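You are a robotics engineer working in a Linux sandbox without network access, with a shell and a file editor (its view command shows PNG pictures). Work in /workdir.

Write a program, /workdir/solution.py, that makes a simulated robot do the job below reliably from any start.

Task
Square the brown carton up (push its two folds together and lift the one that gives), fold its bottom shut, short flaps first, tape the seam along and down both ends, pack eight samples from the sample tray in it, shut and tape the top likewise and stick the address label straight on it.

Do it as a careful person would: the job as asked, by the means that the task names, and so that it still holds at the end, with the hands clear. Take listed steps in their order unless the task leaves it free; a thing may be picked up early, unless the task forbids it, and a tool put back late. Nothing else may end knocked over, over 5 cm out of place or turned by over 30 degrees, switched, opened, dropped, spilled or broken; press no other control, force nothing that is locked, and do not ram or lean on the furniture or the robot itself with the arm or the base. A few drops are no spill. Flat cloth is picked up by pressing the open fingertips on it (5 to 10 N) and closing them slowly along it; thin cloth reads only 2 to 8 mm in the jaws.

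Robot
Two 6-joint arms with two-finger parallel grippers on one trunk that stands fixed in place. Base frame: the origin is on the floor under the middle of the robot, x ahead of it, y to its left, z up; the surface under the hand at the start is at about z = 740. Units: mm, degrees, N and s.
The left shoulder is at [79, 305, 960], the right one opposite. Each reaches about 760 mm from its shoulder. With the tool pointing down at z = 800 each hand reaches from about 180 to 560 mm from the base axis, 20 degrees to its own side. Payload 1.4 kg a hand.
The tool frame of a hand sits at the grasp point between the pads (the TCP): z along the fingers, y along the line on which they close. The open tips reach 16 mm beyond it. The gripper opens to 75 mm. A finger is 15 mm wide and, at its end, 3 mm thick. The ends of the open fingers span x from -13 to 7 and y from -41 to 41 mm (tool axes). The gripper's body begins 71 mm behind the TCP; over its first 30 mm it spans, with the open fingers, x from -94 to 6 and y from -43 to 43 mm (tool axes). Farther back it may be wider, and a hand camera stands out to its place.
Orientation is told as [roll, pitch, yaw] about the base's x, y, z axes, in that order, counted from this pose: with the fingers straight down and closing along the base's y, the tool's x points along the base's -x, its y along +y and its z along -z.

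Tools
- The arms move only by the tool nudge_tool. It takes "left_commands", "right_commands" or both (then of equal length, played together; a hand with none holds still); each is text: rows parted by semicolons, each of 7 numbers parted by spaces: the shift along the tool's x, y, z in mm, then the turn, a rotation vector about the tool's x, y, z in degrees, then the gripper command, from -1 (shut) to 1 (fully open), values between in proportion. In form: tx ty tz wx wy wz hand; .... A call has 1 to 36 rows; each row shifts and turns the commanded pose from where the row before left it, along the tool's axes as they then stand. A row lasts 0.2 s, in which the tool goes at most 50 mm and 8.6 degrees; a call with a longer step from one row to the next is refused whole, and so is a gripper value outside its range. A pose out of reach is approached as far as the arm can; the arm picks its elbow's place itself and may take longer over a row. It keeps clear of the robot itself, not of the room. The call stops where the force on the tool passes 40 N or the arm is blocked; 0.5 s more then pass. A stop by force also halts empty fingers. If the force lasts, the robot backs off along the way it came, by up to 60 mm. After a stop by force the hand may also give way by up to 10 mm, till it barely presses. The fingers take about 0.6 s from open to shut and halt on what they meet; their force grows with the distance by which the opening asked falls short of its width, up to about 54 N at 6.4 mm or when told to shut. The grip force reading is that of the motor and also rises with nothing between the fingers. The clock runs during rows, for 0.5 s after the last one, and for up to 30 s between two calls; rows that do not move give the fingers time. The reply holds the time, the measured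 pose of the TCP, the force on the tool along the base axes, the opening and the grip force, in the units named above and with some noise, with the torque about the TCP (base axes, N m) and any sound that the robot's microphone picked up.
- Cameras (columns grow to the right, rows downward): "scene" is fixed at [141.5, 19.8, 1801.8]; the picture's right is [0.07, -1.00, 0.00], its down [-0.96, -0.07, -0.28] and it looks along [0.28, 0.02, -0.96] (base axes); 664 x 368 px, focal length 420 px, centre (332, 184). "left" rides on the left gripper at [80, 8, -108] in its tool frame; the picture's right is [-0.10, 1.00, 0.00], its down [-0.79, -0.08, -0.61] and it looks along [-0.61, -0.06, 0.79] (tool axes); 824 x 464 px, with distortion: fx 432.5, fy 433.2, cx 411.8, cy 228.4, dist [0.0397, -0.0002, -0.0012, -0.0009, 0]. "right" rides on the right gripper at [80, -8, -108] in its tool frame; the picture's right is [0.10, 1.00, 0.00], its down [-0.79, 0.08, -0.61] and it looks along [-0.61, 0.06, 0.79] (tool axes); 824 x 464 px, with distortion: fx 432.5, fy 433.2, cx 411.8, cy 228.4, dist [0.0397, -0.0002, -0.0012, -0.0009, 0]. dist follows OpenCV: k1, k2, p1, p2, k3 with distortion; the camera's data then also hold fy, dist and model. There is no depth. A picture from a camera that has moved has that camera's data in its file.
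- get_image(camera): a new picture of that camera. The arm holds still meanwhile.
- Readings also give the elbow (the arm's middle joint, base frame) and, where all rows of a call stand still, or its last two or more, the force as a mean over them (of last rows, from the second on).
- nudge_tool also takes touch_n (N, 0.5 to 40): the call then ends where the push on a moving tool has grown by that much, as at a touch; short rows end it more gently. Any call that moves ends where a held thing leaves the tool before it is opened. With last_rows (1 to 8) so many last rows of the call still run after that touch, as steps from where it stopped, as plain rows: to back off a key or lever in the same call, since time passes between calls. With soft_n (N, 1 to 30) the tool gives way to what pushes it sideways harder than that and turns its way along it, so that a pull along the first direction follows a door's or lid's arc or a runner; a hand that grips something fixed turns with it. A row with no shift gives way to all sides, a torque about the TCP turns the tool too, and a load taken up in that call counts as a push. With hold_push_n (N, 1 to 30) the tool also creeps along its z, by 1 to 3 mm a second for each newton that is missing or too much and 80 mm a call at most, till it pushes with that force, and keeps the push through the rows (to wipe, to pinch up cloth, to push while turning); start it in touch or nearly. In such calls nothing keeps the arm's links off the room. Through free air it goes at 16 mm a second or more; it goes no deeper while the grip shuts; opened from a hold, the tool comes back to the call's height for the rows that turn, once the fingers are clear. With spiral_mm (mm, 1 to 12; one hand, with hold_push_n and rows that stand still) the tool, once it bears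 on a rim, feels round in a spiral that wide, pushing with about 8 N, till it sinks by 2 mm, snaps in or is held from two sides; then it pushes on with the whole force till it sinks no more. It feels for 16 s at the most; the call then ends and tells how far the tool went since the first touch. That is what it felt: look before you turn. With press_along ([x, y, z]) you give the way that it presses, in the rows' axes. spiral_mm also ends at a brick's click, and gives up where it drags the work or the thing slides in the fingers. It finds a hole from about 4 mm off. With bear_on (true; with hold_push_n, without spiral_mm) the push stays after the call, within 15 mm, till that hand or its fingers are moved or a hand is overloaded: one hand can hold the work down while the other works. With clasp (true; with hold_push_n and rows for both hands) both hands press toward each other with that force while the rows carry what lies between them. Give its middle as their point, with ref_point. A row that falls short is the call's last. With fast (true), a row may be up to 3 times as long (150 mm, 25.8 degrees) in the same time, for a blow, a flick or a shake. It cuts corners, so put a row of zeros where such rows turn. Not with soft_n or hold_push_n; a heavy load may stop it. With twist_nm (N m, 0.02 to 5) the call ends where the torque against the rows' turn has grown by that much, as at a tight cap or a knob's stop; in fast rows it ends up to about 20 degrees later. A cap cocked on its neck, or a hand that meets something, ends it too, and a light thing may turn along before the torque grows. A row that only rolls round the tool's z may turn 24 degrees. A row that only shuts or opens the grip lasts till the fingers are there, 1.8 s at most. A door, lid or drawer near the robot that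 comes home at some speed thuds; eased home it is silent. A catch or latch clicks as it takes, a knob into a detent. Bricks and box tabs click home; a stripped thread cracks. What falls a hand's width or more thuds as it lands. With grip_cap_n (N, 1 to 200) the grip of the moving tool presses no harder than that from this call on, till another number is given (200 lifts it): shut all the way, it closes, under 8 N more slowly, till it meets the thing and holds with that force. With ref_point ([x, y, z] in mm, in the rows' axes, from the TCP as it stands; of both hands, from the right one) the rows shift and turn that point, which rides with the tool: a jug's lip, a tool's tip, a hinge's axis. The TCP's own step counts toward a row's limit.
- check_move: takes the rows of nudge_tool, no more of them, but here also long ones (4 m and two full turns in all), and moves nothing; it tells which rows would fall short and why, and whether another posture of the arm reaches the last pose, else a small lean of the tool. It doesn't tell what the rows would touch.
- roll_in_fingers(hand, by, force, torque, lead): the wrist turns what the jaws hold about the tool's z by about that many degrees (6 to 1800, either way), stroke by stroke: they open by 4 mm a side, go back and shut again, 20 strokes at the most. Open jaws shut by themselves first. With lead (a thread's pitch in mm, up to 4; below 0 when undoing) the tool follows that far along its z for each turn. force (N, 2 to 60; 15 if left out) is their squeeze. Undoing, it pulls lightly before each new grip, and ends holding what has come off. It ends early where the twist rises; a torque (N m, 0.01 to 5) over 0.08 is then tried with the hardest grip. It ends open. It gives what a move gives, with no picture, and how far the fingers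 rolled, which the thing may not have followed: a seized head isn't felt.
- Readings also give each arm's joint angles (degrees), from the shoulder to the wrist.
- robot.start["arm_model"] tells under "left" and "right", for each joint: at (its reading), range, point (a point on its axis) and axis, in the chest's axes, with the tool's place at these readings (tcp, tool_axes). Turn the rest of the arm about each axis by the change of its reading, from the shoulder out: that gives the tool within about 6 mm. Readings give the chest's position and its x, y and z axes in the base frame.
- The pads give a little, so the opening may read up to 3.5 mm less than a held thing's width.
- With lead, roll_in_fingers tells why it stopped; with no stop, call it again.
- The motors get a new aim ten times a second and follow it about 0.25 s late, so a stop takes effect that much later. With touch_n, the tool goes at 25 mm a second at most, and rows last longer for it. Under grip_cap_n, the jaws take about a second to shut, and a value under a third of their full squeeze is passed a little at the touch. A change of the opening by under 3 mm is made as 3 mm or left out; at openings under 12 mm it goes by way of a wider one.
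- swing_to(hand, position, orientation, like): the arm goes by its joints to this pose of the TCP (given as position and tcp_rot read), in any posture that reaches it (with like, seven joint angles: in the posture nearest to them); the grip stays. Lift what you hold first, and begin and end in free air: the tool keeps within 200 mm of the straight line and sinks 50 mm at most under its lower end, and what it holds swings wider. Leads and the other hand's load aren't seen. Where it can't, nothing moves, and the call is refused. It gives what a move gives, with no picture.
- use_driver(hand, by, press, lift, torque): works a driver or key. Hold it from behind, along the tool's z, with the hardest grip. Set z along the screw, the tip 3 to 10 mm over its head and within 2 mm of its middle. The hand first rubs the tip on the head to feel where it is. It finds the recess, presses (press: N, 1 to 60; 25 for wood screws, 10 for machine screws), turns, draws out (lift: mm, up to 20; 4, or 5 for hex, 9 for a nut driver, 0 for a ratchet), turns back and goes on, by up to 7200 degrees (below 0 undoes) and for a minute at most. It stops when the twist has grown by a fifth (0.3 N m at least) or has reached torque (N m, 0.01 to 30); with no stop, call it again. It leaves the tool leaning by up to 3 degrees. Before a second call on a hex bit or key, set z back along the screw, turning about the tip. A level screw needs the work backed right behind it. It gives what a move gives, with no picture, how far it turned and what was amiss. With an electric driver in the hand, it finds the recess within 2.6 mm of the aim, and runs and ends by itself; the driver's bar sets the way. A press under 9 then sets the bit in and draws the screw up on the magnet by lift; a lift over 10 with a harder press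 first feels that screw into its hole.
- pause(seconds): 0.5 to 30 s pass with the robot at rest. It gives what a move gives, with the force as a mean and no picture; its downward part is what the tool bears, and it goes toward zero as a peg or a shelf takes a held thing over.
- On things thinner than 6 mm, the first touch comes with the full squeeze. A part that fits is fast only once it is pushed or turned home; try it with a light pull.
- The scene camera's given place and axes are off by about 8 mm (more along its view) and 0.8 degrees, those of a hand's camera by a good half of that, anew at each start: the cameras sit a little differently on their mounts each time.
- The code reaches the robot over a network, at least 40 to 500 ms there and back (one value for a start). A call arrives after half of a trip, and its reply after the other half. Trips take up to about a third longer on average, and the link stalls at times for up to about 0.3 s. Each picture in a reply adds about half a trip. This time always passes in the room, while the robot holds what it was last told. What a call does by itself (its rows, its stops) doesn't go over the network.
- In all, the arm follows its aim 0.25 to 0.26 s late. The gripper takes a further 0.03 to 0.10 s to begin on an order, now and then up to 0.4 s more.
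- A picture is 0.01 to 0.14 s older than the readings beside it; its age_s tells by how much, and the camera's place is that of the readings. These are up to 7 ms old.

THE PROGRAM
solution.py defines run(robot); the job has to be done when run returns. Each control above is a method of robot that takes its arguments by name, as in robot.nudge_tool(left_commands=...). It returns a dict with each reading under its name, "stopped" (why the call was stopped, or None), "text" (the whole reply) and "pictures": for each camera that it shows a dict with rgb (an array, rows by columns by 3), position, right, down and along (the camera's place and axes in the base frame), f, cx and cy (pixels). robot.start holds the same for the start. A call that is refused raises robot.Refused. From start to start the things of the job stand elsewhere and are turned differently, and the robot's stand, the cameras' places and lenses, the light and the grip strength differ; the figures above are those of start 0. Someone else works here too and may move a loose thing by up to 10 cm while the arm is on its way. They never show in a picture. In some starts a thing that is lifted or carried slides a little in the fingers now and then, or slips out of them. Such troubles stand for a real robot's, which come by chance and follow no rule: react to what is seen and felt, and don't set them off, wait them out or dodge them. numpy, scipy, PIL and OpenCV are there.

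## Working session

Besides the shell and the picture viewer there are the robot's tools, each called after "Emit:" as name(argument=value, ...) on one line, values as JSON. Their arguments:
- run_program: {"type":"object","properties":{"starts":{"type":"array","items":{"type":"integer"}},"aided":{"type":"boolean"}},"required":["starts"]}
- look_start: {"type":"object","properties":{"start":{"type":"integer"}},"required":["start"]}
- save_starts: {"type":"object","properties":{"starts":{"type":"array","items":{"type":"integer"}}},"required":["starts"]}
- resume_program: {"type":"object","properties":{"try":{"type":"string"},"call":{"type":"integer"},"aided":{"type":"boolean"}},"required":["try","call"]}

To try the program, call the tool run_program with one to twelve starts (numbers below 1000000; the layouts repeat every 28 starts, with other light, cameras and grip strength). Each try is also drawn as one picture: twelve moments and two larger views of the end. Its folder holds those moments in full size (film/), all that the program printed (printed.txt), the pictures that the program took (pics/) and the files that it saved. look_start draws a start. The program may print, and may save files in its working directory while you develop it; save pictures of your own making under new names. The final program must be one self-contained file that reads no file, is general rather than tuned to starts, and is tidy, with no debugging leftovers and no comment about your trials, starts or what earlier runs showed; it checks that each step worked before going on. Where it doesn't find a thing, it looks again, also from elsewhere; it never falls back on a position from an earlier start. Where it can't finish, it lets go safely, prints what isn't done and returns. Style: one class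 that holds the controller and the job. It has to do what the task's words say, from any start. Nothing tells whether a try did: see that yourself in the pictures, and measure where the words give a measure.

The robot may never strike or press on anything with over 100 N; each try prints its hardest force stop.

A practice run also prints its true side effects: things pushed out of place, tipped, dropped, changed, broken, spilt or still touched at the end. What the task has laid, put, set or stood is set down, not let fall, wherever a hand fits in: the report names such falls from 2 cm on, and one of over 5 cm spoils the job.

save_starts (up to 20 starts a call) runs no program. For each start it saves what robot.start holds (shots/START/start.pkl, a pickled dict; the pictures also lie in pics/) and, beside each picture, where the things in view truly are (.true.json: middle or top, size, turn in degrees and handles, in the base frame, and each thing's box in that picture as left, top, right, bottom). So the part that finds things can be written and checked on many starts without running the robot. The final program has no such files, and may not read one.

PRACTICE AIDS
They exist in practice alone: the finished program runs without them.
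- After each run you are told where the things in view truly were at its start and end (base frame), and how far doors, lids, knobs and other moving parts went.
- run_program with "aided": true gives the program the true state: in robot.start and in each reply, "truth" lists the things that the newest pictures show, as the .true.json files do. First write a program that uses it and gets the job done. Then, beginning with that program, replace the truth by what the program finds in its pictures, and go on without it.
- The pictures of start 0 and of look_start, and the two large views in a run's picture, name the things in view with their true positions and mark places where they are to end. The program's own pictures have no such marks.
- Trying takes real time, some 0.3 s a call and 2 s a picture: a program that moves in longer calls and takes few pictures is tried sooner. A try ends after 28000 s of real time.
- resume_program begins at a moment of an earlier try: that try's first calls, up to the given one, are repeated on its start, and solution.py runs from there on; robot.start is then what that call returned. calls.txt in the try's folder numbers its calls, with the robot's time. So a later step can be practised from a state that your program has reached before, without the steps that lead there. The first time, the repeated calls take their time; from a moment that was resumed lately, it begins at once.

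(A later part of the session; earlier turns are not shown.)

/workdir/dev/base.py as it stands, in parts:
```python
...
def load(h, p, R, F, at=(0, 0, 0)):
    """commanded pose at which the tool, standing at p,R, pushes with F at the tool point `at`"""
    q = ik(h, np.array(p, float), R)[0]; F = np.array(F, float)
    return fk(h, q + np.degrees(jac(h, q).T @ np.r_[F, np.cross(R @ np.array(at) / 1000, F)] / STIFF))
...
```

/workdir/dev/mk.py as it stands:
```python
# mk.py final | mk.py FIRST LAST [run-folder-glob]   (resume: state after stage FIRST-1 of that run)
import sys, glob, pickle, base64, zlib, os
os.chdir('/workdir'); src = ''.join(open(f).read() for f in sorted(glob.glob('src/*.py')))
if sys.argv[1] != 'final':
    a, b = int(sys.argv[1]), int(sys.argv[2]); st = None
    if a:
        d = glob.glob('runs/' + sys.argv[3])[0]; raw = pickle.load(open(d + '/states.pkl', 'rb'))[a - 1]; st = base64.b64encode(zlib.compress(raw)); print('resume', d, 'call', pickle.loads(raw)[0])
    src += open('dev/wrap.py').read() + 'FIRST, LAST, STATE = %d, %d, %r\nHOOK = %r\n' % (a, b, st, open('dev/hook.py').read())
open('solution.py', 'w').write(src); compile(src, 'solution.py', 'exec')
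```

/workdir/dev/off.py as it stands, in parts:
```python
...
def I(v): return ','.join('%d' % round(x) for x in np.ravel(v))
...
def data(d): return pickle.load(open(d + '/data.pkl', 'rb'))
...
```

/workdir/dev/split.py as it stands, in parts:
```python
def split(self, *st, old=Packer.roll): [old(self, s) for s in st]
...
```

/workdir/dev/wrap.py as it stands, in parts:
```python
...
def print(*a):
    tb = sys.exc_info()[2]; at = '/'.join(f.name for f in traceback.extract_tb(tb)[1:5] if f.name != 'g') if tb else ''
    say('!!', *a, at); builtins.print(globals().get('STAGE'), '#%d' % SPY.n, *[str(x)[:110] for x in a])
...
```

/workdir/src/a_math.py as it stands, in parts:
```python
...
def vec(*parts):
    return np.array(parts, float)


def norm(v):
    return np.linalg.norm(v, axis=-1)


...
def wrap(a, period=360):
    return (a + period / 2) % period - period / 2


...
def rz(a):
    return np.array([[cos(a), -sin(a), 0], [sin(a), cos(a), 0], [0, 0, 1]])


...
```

View /workdir/tmp/a.png

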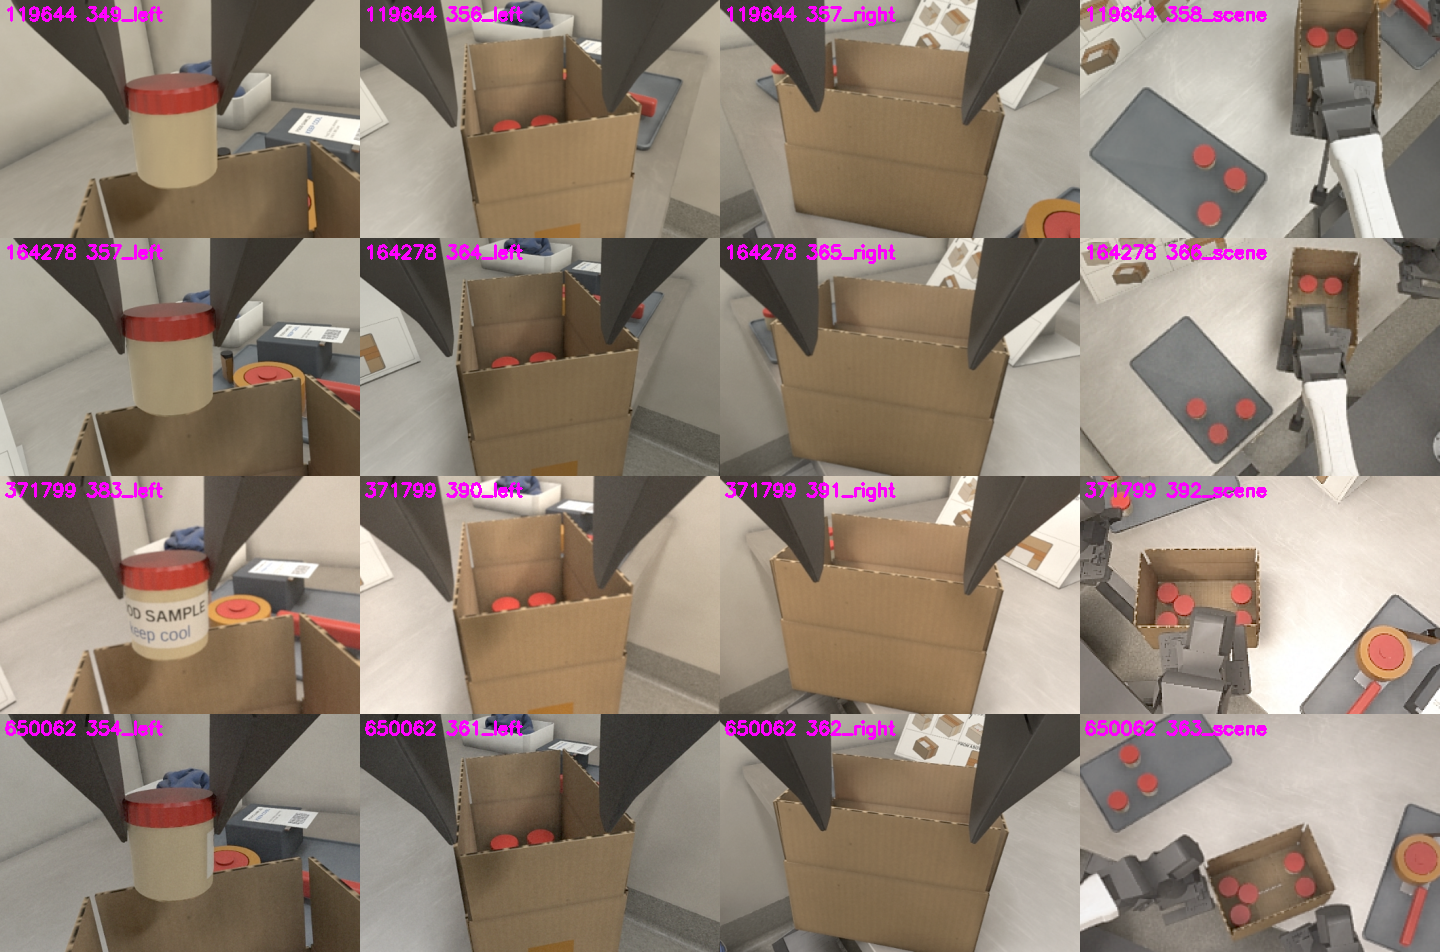

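```bash
cd /workdir; cat > tmp/t1.py <<'E'
import glob,json,cv2,numpy as np,re
ims=[]
for n in ('119644','164278','650062','371799'):
    d='/workdir/runs/101_start'+n
    C=[l.split() for l in open(d+'/calls.txt') if l[0].isdigit()]; s=''.join({'nudge_tool':'n','get_image':'I','pause':'p','swing_to':'s'}[c[3]] for c in C)
    F=[f for f in sorted(glob.glob(d+'/pics/*.png'),key=lambda f:int(f.split('/')[-1].split('_')[0])) if '/000_' not in f]
    ms=list(re.finditer(r'nInnnnI(n+)III',s)); print(n,[m.start(1) for m in ms[6:9]])
    for m in ms[6:9]:
        k=s[:m.start(1)].count('I')
        for f in ([F[k-1]] if m is not ms[8] else [])+[F[k+2]]:
            a=cv2.imread(f); j=json.load(open(f[:-4]+'.json'))
            if 'scene' in f:
                v=np.array([390,-15,790])-j['position']; u,w=[int(j[c]+j['f']*(v@j[e])/(v@j['along'])) for c,e in (('cx','right'),('cy','down'))]
                a=cv2.copyMakeBorder(a,80,80,80,80,0)[w+80-55:w+80+55,u+80-65:u+80+65]
            else: a=a[::-1,::-1][30:464,156:668]
            a=cv2.resize(np.uint8(255*(a/255.)**0.7),(280,237),interpolation=cv2.INTER_CUBIC); cv2.putText(a,n+' '+f.split('/')[-1][:-4],(4,20),0,0.6,(255,0,255),2); ims.append(a)
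cv2.imwrite('/workdir/tmp/a.png',np.vstack([np.hstack(ims[i:i+5]) for i in range(0,len(ims),5)]))
E
python3 tmp/t1.py
```

```text
119644 [333, 349, 365]
164278 [340, 356, 372]
650062 [333, 349, 365]
371799 [367, 383, 399]
```

View /workdir/tmp/a.png

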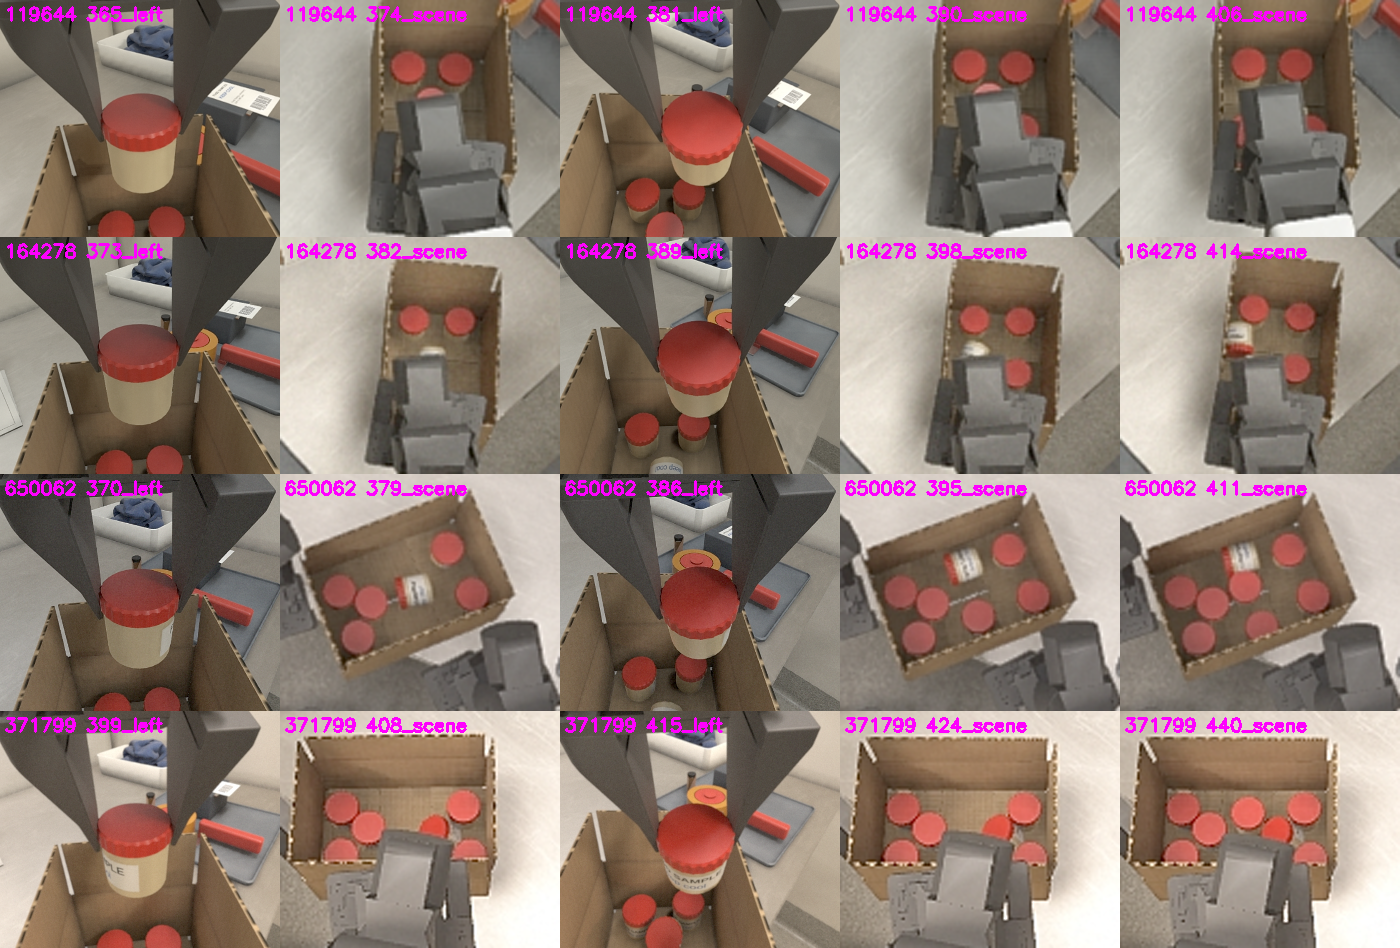

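```bash
cd /workdir; diff <(sed -n '/def pack/,/def count/p' bak/src092/i_pack.py) <(sed -n '/def pack/,/def count/p' src/i_pack.py); diff bak/src092/b_shapes.py src/b_shapes.py; diff bak/src092/d_ctl.py src/d_ctl.py; sed -i 's/^        T=\[t for c in D if c\[.n.\]<=cs\[-1\]\[.n.\] for t in c\[.r.\].get(.truth.,\[\]) if t\[.name.\]==.brown carton.\]\[-1\]/        T=[t for c in D if c["n"]<=cs[-1]["n"]+9 for t in c["r"].get("truth",[]) if t["name"]=="brown carton"][-1]/' dev/third.py; python3 dev/third.py 12,17 '091*' '089*' | cut -c1-140
```

```text
3,4c3,4
<         def at(across, up, tilt=slot.enter, grip=0):
<             M, along = rz(wrap(self.carton.heading, 180)), np.interp(tilt, (0, 11, 22, 36, 42), (-3, 21, 42, 64, 75))
---
>         def at(across, up, tilt=slot.enter, grip=0, ahead=0):
>             along = ahead + np.interp(tilt, (0, 11, 22, 36, 42), (1, 22, 43, 64, 75))
7a8
>         M = rz(wrap(self.carton.heading, 180))
10,12c11,20
<         self.move(step=10, left=[at(28, 68), at(34, 55), at(34, 9)])
<         self.move(step=4, turn=2, left=[at(34, 9, slot.end), at(34, 3, slot.end)])
<         self.check_hold('left')
---
>         expect(self.tries > 1 or self.sits_well(slot.tilt), 'the sample has slid in the fingers')
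>         try:
>             self.move(step=10, left=[at(28, 68), at(34, 55)])
>             for ahead in (0, 6, 12):
>                 self.move(step=10, left=at(34, 9, ahead=ahead))
>                 self.move(step=4, turn=2, left=[at(34, 9, slot.end, ahead=ahead / 3), at(34, 3, slot.end)])
>                 if (self.lag('left') @ M)[0] > -12:
>                     break
>         finally:
>             self.delivered = not self.holds('left')
24c24
<         self.carton = self.seen = self.things = self.fallen = self.trays = self.gun_place = None
---
>         self.carton = self.seen = self.things = self.stray = self.trays = self.gun_place = None
143c143
<         """How far the hand and its load would have to rise to be clear of all that is on the table."""
---
>         """How far the hand and its load would have to rise to clear all on the table, also flaps that spring back."""
147,148c147,148
<             axes = rz(self.carton.heading)
<             corners, local = np.vstack(carton_shape(self.carton)) @ axes, points @ axes
---
>             axes, sprung = rz(self.carton.heading), np.minimum(self.carton.upper, self.seen.upper)
>             corners, local = np.vstack(carton_shape(altered(self.carton, upper=sprung))) @ axes, points @ axes
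091_56     12 -1,-27,778/8 [-1,-21,755 F-1,0,1] | 1,-43,772/3 [1,-42,750 F-1,0,0] | 1,-45,770/0 | 1,-45,770/0
091_56     17 26,-1,777/8 [17,-2,756 F-1,0,0] | 42,-1,771/3 [38,-1,749 F0,1,2] | 43,-1,770/0 | 43,-1,770/0
091_59     12 -4,-24,776/8 [-8,-14,760 F1,2,0] | -4,-40,770/2 [-7,-33,755 F0,-1,5] | -4,-41,770/0 | -4,-41,770/0
091_59     17 26,-1,777/8 [15,-6,763 F0,-1,0] | 44,-2,771/3 [35,-5,757 F0,0,0] | 45,-2,770/0 | 45,-2,770/0
091_63     12 -1,-27,780/8 [-3,-25,757 F0,2,1] | -1,-44,773/3 [-1,-46,750 F-1,0,0] | -1,-46,770/0 | -1,-46,770/0
091_63     17 26,-2,778/6 [24,-3,754 F0,0,1] | 44,-1,773/4 [47,-2,749 F-1,0,1] | 45,-1,770/0 | 45,-1,770/0
091_64     12 -1,-26,775/7 [-4,-23,757 F0,1,0] | 0,-41,770/3 [-1,-42,753 F0,0,8] | 0,-42,770/0 | 0,-42,770/0
091_64     17 27,-1,778/8 [24,-3,754 F-1,-1,1] | 42,-1,771/3 [42,-2,746 F2,1,4] | 43,-1,770/0 | 43,-1,770/0
091_66     12 2,-24,776/8 [-4,-20,755 F-1,0,0] | 2,-39,770/3 [-3,-39,749 F0,2,3] | 2,-41,770/0 | 2,-41,770/0
091_66     17 25,3,779/8 [22,-2,756 F1,1,0] | 40,3,773/3 [41,-2,750 F1,0,0] | 42,3,770/0 | 42,3,770/0
091_69     12 -11,-28,779/8 [-19,-26,757 F0,0,0] | -11,-43,773/3 [-18,-46,750 F0,2,0] | -11,-44,770/1 | -11,-44,770/1
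091_69     17 23,-1,779/8 [23,-7,757 F-1,1,0] | 38,-1,770/2 [42,-8,749 F1,0,1] | 40,-1,770/0 | 40,-1,770/0
091_75     12 -4,-30,778/8 [-18,-15,758 F0,-1,-1] | -4,-46,770/3 [-18,-35,750 F1,-2,3] | -4,-48,770/0 | -4,-48,770/0
091_75     17 26,-3,779/8 [9,-16,761 F0,0,-1] | 44,-2,773/3 [30,-14,755 F-1,0,1] | 44,-2,770/2 | 44,-2,770/2
091_78     12 -10,-26,779/8 [-23,-19,755 F-1,0,0] | -10,-42,774/2 [-23,-39,751 F0,3,3] | -10,-43,770/0 | ?
091_78     17 22,-1,779/8 [14,-13,757 F0,0,1] | 39,0,772/3 [35,-12,749 F1,0,0] | 40,0,770/0 | 40,0,770/0
091_79     12 -8,-25,777/8 [-6,-23,758 F1,1,0] | -8,-43,772/3 [-7,-45,752 F-1,2,2] | -8,-44,770/0 | -8,-44,770/0
091_79     17 23,-1,779/8 [21,1,759 F0,0,0] | 39,0,771/3 [40,1,751 F1,1,0] | 40,-2,770/0 | 40,-2,770/0
091_83     12 -2,-27,778/8 [-4,-12,756 F-1,1,0] | -2,-44,772/3 [-3,-34,749 F0,-2,-1] | -3,-45,770/0 | -3,-45,770/0
091_83     17 26,-1,779/8 [12,-4,756 F1,0,2] | 40,0,770/3 [31,-1,747 F2,-1,3] | 42,0,770/0 | 42,0,770/0
089_67     12 -1,-26,779/8 [-3,-19,756 F0,1,1] | -1,-43,771/3 [-2,-40,748 F1,-1,0] | -1,-44,770/0 | -1,-44,770/0 | -1,-44,770/0
089_67     17 26,-2,779/8 [16,-4,756 F-4,0,0] | 44,0,772/3 [38,-1,748 F-1,0,0] | 45,1,770/0 | 45,1,770/0 | 45,1,770/0
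089_68     12 -3,-30,780/8 [-10,-24,757 F0,0,0] | -1,-47,773/3 [-8,-45,750 F0,2,0] | -1,-49,770/0 | -1,-49,770/0 | -1,-49,770/0
089_68     17 26,1,781/8 [17,-6,756 F0,0,0] | 40,2,774/4 [37,-3,748 F1,1,0] | 42,4,770/0 | 42,4,770/0 | 42,4,770/0
089_70     12 -15,-35,778/8 [-19,-28,757 F0,0,0] | -14,-50,772/3 [-18,-47,751 F0,-1,-1] | -13,-51,770/0 | -13,-51,770/0 | -13,-51,770/0
089_70     17 29,-2,778/8 [24,-5,758 F0,0,1] | 45,-2,771/3 [45,-5,750 F2,1,4] | 46,-1,770/0 | 46,-1,770/0 | 46,-1,770/0
089_74     12 -8,-32,780/8 [-13,-23,760 F-1,1,2] | -6,-49,771/3 [-12,-45,749 F0,-1,-1] | -6,-50,770/0 | -6,-50,770/0 | -6,-50,770/0
089_74     17 26,-4,776/8 [20,-8,755 F0,-1,2] | 41,-3,770/2 [39,-7,750 F-2,-1,3] | 43,-3,770/0 | 43,-3,770/0 | 43,-3,770/0
089_76     12 -2,-24,778/8 [-6,-21,756 F-1,1,0] | 0,-39,771/3 [-4,-39,750 F0,2,0] | 0,-40,770/0 | 0,-40,770/0 | 0,-40,770/0
089_76     17 22,2,779/8 [20,-2,757 F0,0,1] | 38,2,772/3 [40,-1,752 F0,0,3] | 39,2,770/0 | 39,2,770/0 | 39,2,770/0
089_77     12 -8,-30,779/8 [-13,-26,755 F0,1,0] | -8,-45,772/3 [-13,-45,747 F0,0,0] | -8,-46,770/0 | -8,-46,770/0 | -8,-46,770/0
089_77     17 27,-4,778/8 [22,-9,754 F-4,0,0] | 44,-2,773/3 [45,-8,749 F1,0,0] | 45,-2,770/0 | 45,-2,770/0 | 45,-2,770/0
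089_80     12 -7,-29,780/8 [-9,-26,758 F0,0,0] | -7,-44,773/3 [-10,-46,750 F0,-1,0] | -6,-46,770/0 | -6,-46,770/0 | -6,-46,770/0
089_80     17 24,-3,780/8 [22,-6,758 F0,1,0] | 40,-2,772/3 [42,-3,750 F1,-1,1] | 42,-2,770/0 | 42,-2,770/0 | 42,-2,770/0
089_82     12 -10,-34,778/8 [-12,-23,760 F0,0,0] | -9,-52,772/3 [-10,-46,753 F1,-2,0] | -8,-52,770/0 | -8,-52,770/0 | -8,-52,770/0
089_82     17 27,-5,778/8 [19,-7,761 F1,1,0] | 45,-4,771/2 [39,-5,753 F-1,0,3] | 45,-4,770/0 | 45,-4,770/0 | 45,-4,770/0
```

```bash
cd /workdir; cp dev/hook_plain.py dev/hook.py; python3 dev/mk.py 0 17; cat > dev/slot.py <<'E'
# slot.py STEPS globs: each call of a pack step in the true carton frame
exec(open('/workdir/dev/off.py').read())
import re
step=sys.argv[1].split(',')
for g in sys.argv[2:]:
  for d in sorted(glob.glob('runs/'+g)):
    D=data(d); L=open(d+'/log.txt').read()
    for m in re.finditer(r'== (\d+) pack #(\d+) ',L):
        if m[1] not in step: continue
        n0=int(m[2]); cs=[c for c in D if c['n']>n0 and c['at'].startswith('pack') and 'where' in c]; cs=[c for c in cs if c['n']<cs[0]['n']+12]; print(d[5:],m[1])
        for c in cs[1:]:
            T={t['name']:t for x in D if x['n']<=c['n'] for t in x['r'].get('truth',[])}; now={t['name']:t for t in c['r'].get('truth',[])}
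            t=T.get('brown carton'); C=vec(*t['centre'])-76.75*rz(t['yaw'])@Y; M=rz(wrap(t['yaw'],180))
            p,R=c['where']['left']; G=c['goal']['left']; lag=(p-G['p']-G['R']@G['at'])@M
            S=[t for t in c['r'].get('truth',[]) if t['name']=='sample']; ref=p+23*Z if G['grip']==0 else ref
            s=min(S,key=lambda t:norm(vec(*t['centre'])-ref)) if S else None
            print('  ',c['n'],'foot',I([*((p-C)@M)[:2],p[2]]),'lag',I(lag),'F',I(vec(*c['r']['left_force'])@M),'Qy %d'%(1000*(vec(*c['r']['left_torque'])@M)[1]),'w%.0f'%c['r']['left_grip_width'],s and 'T %s/%d'%(I([*((vec(*s['centre'])-C)@M)[:2],s['centre'][2]]),s.get('tilt',0)),' '.join('%s%.0f'%(k.split()[2][0],v['now']) for k,v in now.items() if 'top flap' in k))
E
```

```text
(no output)
```

Emit:
run_program(starts=[650062,164278,119644], aided=true)

```text
start 650062: the program ran to its end; ended at 1085 s after 413 calls; force stops 0; side effects: none; picture: runs/102_start650062/film.png
truly, at the start (base frame, mm): brown carton middle [500.0, 49.0, 742.0], turned -90.0 degrees; sample middle [439.0, 376.0, 768.0], turned 60.0 degrees; brown carton inside top [450.0, 49.0, 818.0], turned -90.0 degrees; sample middle [551.0, 399.0, 768.0], turned 53.0 degrees; sample middle [630.0, 241.0, 768.0], turned 43.0 degrees; sample middle [488.0, 445.0, 768.0], turned 67.0 degrees; sample middle [615.0, 354.0, 768.0], turned 64.0 degrees; sample middle [566.0, 286.0, 768.0], turned 57.0 degrees; sample middle [503.0, 331.0, 768.0], turned 46.0 degrees; sample middle [678.0, 309.0, 768.0], turned 50.0 degrees; address label middle [535.0, -464.0, 820.0], turned -90.0 degrees; brown carton front bottom flap middle [406.0, 49.0, 742.0], turned to 0.0 degrees (shut 90.0, open 0.0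); brown carton back bottom flap middle [406.0, -101.0, 751.0], turned to 0.0 degrees (shut 90.0, open 0.0); brown carton left bottom flap middle [410.0, 84.0, 748.0], turned to 0.0 degrees (shut 90.0, open 0.0); brown carton right bottom flap middle [410.0, -136.0, 744.0], turned to -0.0 degrees (shut 90.0, open 0.0); brown carton back wall middle [500.0, -101.0, 751.0], turned to 178.0 degrees (shut 90.0, open 0.0)
truly, at the end (base frame, mm): brown carton middle [325.0, -67.0, 797.0], turned 134.0 degrees; sample middle [349.0, 63.0, 770.0], turned -173.0 degrees; brown carton inside top [380.0, -13.0, 748.0], turned 134.0 degrees; sample middle [303.0, 18.0, 770.0], turned -176.0 degrees; sample middle [350.0, 18.0, 770.0], turned -178.0 degrees; sample middle [401.0, -100.0, 768.0], turned -15.0 degrees; sample middle [457.0, -46.0, 770.0], turned 14.0 degrees; sample middle [415.0, -52.0, 776.0], turned -7.0 degrees; sample middle [503.0, 331.0, 768.0], turned 46.0 degrees; address label middle [535.0, -464.0, 820.0], turned -90.0 degrees; sample middle [439.0, 376.0, 768.0], turned 60.0 degrees; brown carton right top flap middle [303.0, 66.0, 887.0], turned to -0.0 degrees (shut 90.0, open 0.0); brown carton front top flap middle [326.0, -67.0, 891.0], turned to 1.3 degrees (shut 90.0, open 0.0); brown carton right wall middle [303.0, 66.0, 797.0], turned to 90.9 degrees (shut 90.0, open 0.0); brown carton back top flap middle [436.0, 38.0, 891.0], turned to 1.0 degrees (shut 90.0, open 0.0); brown carton left top flap middle [460.0, -95.0, 887.0], turned to -1.1 degrees (shut 90.0, open 0.0)
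truly, parts that move: brown carton front bottom flap turns from 90 (shut) to 0 (open) degrees: 0 at the start, -7.5 to 90.3 on the way, 90.1 at the end; brown carton back bottom flap turns from 90 (shut) to 0 (open) degrees: 0 at the start, -0.2 to 90.3 on the way, 90.1 at the end; brown carton left bottom flap turns from 90 (shut) to 0 (open) degrees: 0 at the start, 0 to 142.4 on the way, 89.8 at the end; brown carton right bottom flap turns from 90 (shut) to 0 (open) degrees: -0 at the start, -0 to 141.6 on the way, 89.9 at the end; brown carton back wall turns from 90 (shut) to 0 (open) degrees: 178 at the start, 45 to 178 on the way, 89.1 at the end; brown carton right wall turns from 90 (shut) to 0 (open) degrees: 2 at the start, 2 to 135 on the way, 90.9 at the end; brown carton left wall turns from 90 (shut) to 0 (open) degrees: 2 at the start, 2 to 103.7 on the way, 90.9 at the end; brown carton right top flap turns from 90 (shut) to 0 (open) degrees: -0 at the start, -0 to -0 on the way, -0 at the end
6 #157 Mishap: stopped in row 7 (right hand): the held thing left the tool; the commanded pose is now the measured on
11 #283 Mishap: stopped in row 5 (left hand): the held thing left the tool; the commanded pose is now the measured one
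17 #413 done

start 164278: the program ran to its end; ended at 835 s after 349 calls; force stops 0; side effects: none; picture: runs/102_start164278/film.png
truly, at the start (base frame, mm): brown carton middle [465.0, 1.0, 742.0], turned -94.0 degrees; sample middle [322.0, 270.0, 768.0], turned 96.0 degrees; brown carton inside top [416.0, 4.0, 818.0], turned -94.0 degrees; sample middle [400.0, 355.0, 768.0], turned 88.0 degrees; sample middle [322.0, 354.0, 768.0], turned 103.0 degrees; sample middle [400.0, 271.0, 768.0], turned 81.0 degrees; sample middle [556.0, 356.0, 768.0], turned 85.0 degrees; sample middle [556.0, 272.0, 768.0], turned 78.0 degrees; sample middle [478.0, 271.0, 768.0], turned 93.0 degrees; sample middle [478.0, 355.0, 768.0], turned 100.0 degrees; address label middle [485.0, -514.0, 820.0], turned -90.0 degrees; brown carton front bottom flap middle [371.0, 7.0, 742.0], turned to 0.0 degrees (shut 90.0, open 0.0); brown carton left bottom flap middle [378.0, 41.0, 748.0], turned to 0.0 degrees (shut 90.0, open 0.0); brown carton back bottom flap middle [362.0, -143.0, 751.0], turned to 0.0 degrees (shut 90.0, open 0.0); sample tray middle [439.0, 313.0, 746.0], turned 91.0 degrees; brown carton left wall middle [467.0, 36.0, 748.0], turned to 2.0 degrees (shut 90.0, open 0.0)
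truly, at the end (base frame, mm): brown carton middle [318.0, -67.0, 797.0], turned 133.0 degrees; sample middle [403.0, -107.0, 770.0], turned 50.0 degrees; sample middle [453.0, -52.0, 770.0], turned 53.0 degrees; sample middle [408.0, -58.0, 770.0], turned 30.0 degrees; sample middle [322.0, 270.0, 768.0], turned 95.0 degrees; address label middle [485.0, -514.0, 820.0], turned -90.0 degrees; sample middle [322.0, 354.0, 768.0], turned 102.0 degrees; brown carton right top flap middle [299.0, 67.0, 887.0], turned to -0.0 degrees (shut 90.0, open 0.0); brown carton front top flap middle [319.0, -66.0, 891.0], turned to 1.4 degrees (shut 90.0, open 0.0); brown carton right wall middle [299.0, 67.0, 797.0], turned to 90.5 degrees (shut 90.0, open 0.0); brown carton back top flap middle [431.0, 36.0, 891.0], turned to 1.2 degrees (shut 90.0, open 0.0); brown carton left top flap middle [452.0, -98.0, 887.0], turned to -2.4 degrees (shut 90.0, open 0.0); brown carton back wall middle [432.0, 37.0, 797.0], turned to 89.5 degrees (shut 90.0, open 0.0); brown carton left wall middle [451.0, -97.0, 797.0], turned to 90.5 degrees (shut 90.0, open 0.0); brown carton front bottom flap middle [346.0, -41.0, 742.0], turned to 90.1 degrees (shut 90.0, open 0.0); brown carton back bottom flap middle [404.0, 11.0, 742.0], turned to 90.1 degrees (shut 90.0, open 0.0)
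truly, parts that move: brown carton front bottom flap turns from 90 (shut) to 0 (open) degrees: 0 at the start, -12.1 to 90.3 on the way, 90.1 at the end; brown carton left bottom flap turns from 90 (shut) to 0 (open) degrees: 0 at the start, 0 to 140 on the way, 89.8 at the end; brown carton back bottom flap turns from 90 (shut) to 0 (open) degrees: 0 at the start, -0.3 to 90.3 on the way, 90.1 at the end; brown carton left wall turns from 90 (shut) to 0 (open) degrees: 2 at the start, 2 to 104.3 on the way, 90.5 at the end; brown carton back wall turns from 90 (shut) to 0 (open) degrees: 178 at the start, 45 to 178 on the way, 89.5 at the end; brown carton back top flap turns from 90 (shut) to 0 (open) degrees: 0 at the start, 0 to 9.9 on the way, 1.2 at the end; brown carton right top flap turns from 90 (shut) to 0 (open) degrees: -0 at the start, -0 to -0 on the way, -0 at the end; brown carton right wall turns from 90 (shut) to 0 (open) degrees: 2 at the start, 2 to 135 on the way, 90.5 at the end
17 #349 done

start 119644: the program ran to its end; ended at 995 s after 406 calls; force stops 0; side effects: none; picture: runs/102_start119644/film.png
truly, at the start (base frame, mm): brown carton middle [400.0, 99.0, 742.0], turned -90.0 degrees; sample middle [437.0, 299.0, 768.0], turned 90.0 degrees; brown carton inside top [350.0, 99.0, 818.0], turned -90.0 degrees; sample middle [360.0, 287.0, 768.0], turned 104.0 degrees; sample middle [424.0, 382.0, 768.0], turned 97.0 degrees; sample middle [501.0, 395.0, 768.0], turned 108.0 degrees; sample middle [591.0, 324.0, 768.0], turned 87.0 degrees; sample middle [578.0, 407.0, 768.0], turned 94.0 degrees; sample middle [347.0, 370.0, 768.0], turned 111.0 degrees; sample middle [514.0, 312.0, 768.0], turned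 101.0 degrees; address label middle [426.0, -384.0, 820.0], turned -92.0 degrees; brown carton back bottom flap middle [306.0, -51.0, 751.0], turned to 0.0 degrees (shut 90.0, open 0.0); brown carton front bottom flap middle [306.0, 99.0, 742.0], turned to 0.0 degrees (shut 90.0, open 0.0); brown carton left bottom flap middle [310.0, 134.0, 748.0], turned to 0.0 degrees (shut 90.0, open 0.0); brown carton back wall middle [400.0, -51.0, 751.0], turned to 178.0 degrees (shut 90.0, open 0.0); brown carton left wall middle [400.0, 134.0, 748.0], turned to 2.0 degrees (shut 90.0, open 0.0)
truly, at the end (base frame, mm): brown carton middle [329.0, -67.0, 797.0], turned 134.0 degrees; sample middle [405.0, -97.0, 768.0], turned -13.0 degrees; sample middle [462.0, -48.0, 770.0], turned 11.0 degrees; sample middle [420.0, -50.0, 776.0], turned 38.0 degrees; sample middle [347.0, 370.0, 768.0], turned 111.0 degrees; sample middle [360.0, 287.0, 768.0], turned 104.0 degrees; address label middle [426.0, -384.0, 820.0], turned -92.0 degrees; brown carton right top flap middle [308.0, 66.0, 887.0], turned to -0.0 degrees (shut 90.0, open 0.0); brown carton front top flap middle [330.0, -66.0, 891.0], turned to 1.4 degrees (shut 90.0, open 0.0); brown carton right wall middle [309.0, 66.0, 797.0], turned to 91.2 degrees (shut 90.0, open 0.0); brown carton back top flap middle [442.0, 37.0, 891.0], turned to 1.2 degrees (shut 90.0, open 0.0); brown carton left top flap middle [464.0, -96.0, 887.0], turned to -1.5 degrees (shut 90.0, open 0.0); brown carton back wall middle [442.0, 37.0, 797.0], turned to 88.8 degrees (shut 90.0, open 0.0); brown carton left wall middle [463.0, -96.0, 797.0], turned to 91.2 degrees (shut 90.0, open 0.0); red tape gun middle [421.0, -237.0, 774.0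], turned -1.0 degrees; brown carton front bottom flap middle [357.0, -40.0, 742.0], turned to 90.1 degrees (shut 90.0, open 0.0)
truly, parts that move: brown carton back bottom flap turns from 90 (shut) to 0 (open) degrees: 0 at the start, 0 to 90.3 on the way, 90.1 at the end; brown carton front bottom flap turns from 90 (shut) to 0 (open) degrees: 0 at the start, -8.8 to 90.3 on the way, 90.1 at the end; brown carton left bottom flap turns from 90 (shut) to 0 (open) degrees: 0 at the start, 0 to 141.8 on the way, 89.8 at the end; brown carton back wall turns from 90 (shut) to 0 (open) degrees: 178 at the start, 45 to 178 on the way, 88.8 at the end; brown carton left wall turns from 90 (shut) to 0 (open) degrees: 2 at the start, 2 to 104.2 on the way, 91.2 at the end; brown carton left top flap turns from 90 (shut) to 0 (open) degrees: 0 at the start, -4.5 to 1.4 on the way, -1.5 at the end; brown carton front top flap turns from 90 (shut) to 0 (open) degrees: 0 at the start, -0.7 to 8.5 on the way, 1.4 at the end; brown carton right top flap turns from 90 (shut) to 0 (open) degrees: -0 at the start, -0 to -0 on the way, -0 at the end
6 #177 Mishap: right hand out of reach, approached as far as the arm can
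15 #328 Mishap: stopped in row 5 (left hand): the held thing left the tool; the commanded pose is now the measured one
17 #406 done
```

```bash
cd /workdir; python3 dev/slot.py 12,17 '102*'
```

```text
102_start119644 12
   295 foot 18,-7,801 lag 0,-1,0 F 0,0,0 Qy 0 w44 T 26,-1,826/8 b1 f1 r-0
   296 foot 19,-6,754 lag 1,0,0 F -1,1,1 Qy -6 w44 T 26,-2,780/8 b1
   297 foot 40,-7,748 lag 1,0,0 F 2,0,0 Qy 20 w44 T 42,-2,774/3 r-0
   298 foot 39,-6,748 lag 1,0,-1 F 1,-1,0 Qy 0 w53 T 43,-3,770/0 r-0
   299 foot 34,-5,922 lag 1,1,-1 F -3,-1,-1 Qy -35 w53 T 43,-3,770/0 r-0 b1 f1 l1
102_start119644 17
   398 foot 38,-7,809 lag 16,-1,9 F 3,1,7 Qy -592 w44 T 43,-2,828/5 l-4 f1 b1 r-0
   399 foot 20,-1,756 lag -2,4,2 F 0,0,0 Qy 21 w45 T 33,1,781/18 b1 f1 l-2
   400 foot 43,-2,750 lag 1,3,2 F 2,0,0 Qy 21 w45 T 51,1,776/28 l-2 b1 f1
   401 foot 43,-3,749 lag 0,2,0 F -2,0,0 Qy -6 w53 T 51,1,776/28 l-2 b1 f1
   402 foot 37,-5,924 lag 0,1,1 F -4,1,-1 Qy -34 w53 T 51,1,776/28 l-2 b1 f1 r-0
102_start164278 12
   273 foot 21,-3,803 lag -1,0,3 F 0,0,0 Qy 7 w44 T 25,-4,825/8 b1 f1 r0
   274 foot 23,-4,756 lag 1,-1,2 F -1,1,1 Qy 20 w44 T 26,-4,779/8 b1
   275 foot 42,-4,750 lag -1,-1,1 F 1,0,1 Qy 22 w44 T 42,-4,772/3 r0
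   276 foot 42,-4,749 lag -1,-1,1 F -2,0,0 Qy -21 w53 T 42,-5,770/1 r0
   277 foot 39,-3,924 lag 1,0,1 F -5,-1,-1 Qy -13 w53 T 42,-5,770/1 r0 b1 f1 l1
102_start164278 17
   341 foot 45,-1,807 lag 19,1,7 F 1,0,9 Qy -736 w44 T 48,-3,831/4 l-7 f1 b1 r0
   342 foot 24,-1,756 lag 0,0,2 F 0,1,0 Qy 20 w43 T 34,-2,792/16 f1 b1 l-2
   343 foot 43,-2,747 lag -2,0,-1 F 1,-1,1 Qy 49 w43 T 48,-4,785/27 l-2 f1 b1
   344 foot 45,-2,747 lag 0,0,-1 F -1,0,0 Qy -28 w53 T 55,-5,770/0 l-2 f1 b1
   345 foot 39,-2,923 lag 0,-1,0 F -4,-1,-2 Qy -20 w53 T 55,-5,770/0 l-2 f1 b1 r-0
102_start650062 12
   337 foot 20,-6,803 lag 1,-1,3 F 0,0,1 Qy -7 w44 T 27,-2,825/8 b1 r0 f1
   338 foot 21,-6,756 lag 1,-1,2 F 0,0,0 Qy 0 w44 T 27,-2,778/8 
   339 foot 39,-6,748 lag -1,-1,0 F 1,0,1 Qy 14 w44 T 42,-1,771/3 
   340 foot 41,-6,748 lag 0,-1,0 F -3,0,1 Qy -34 w53 T 43,-1,770/0 
   341 foot 36,-5,922 lag 1,0,-1 F -3,0,-1 Qy -28 w53 T 43,-1,770/0 r-0 b1 f1 l1
102_start650062 17
   405 foot 36,-7,807 lag 13,-2,7 F -1,0,6 Qy -527 w44 T 43,-3,829/5 l-5 f1 b1
   406 foot 19,-3,756 lag -2,1,1 F 0,0,0 Qy 63 w44 T 35,0,781/22 
   407 foot 40,-4,750 lag -1,0,1 F -1,1,1 Qy 14 w44 T 51,-2,777/32 
   408 foot 39,-4,747 lag -2,0,-1 F 1,0,1 Qy 21 w53 T 52,-2,776/30 
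   409 foot 35,-5,923 lag -1,0,0 F -5,-1,-1 Qy -21 w53 T 52,-2,776/30 l-1 f1 b1 r-0
```

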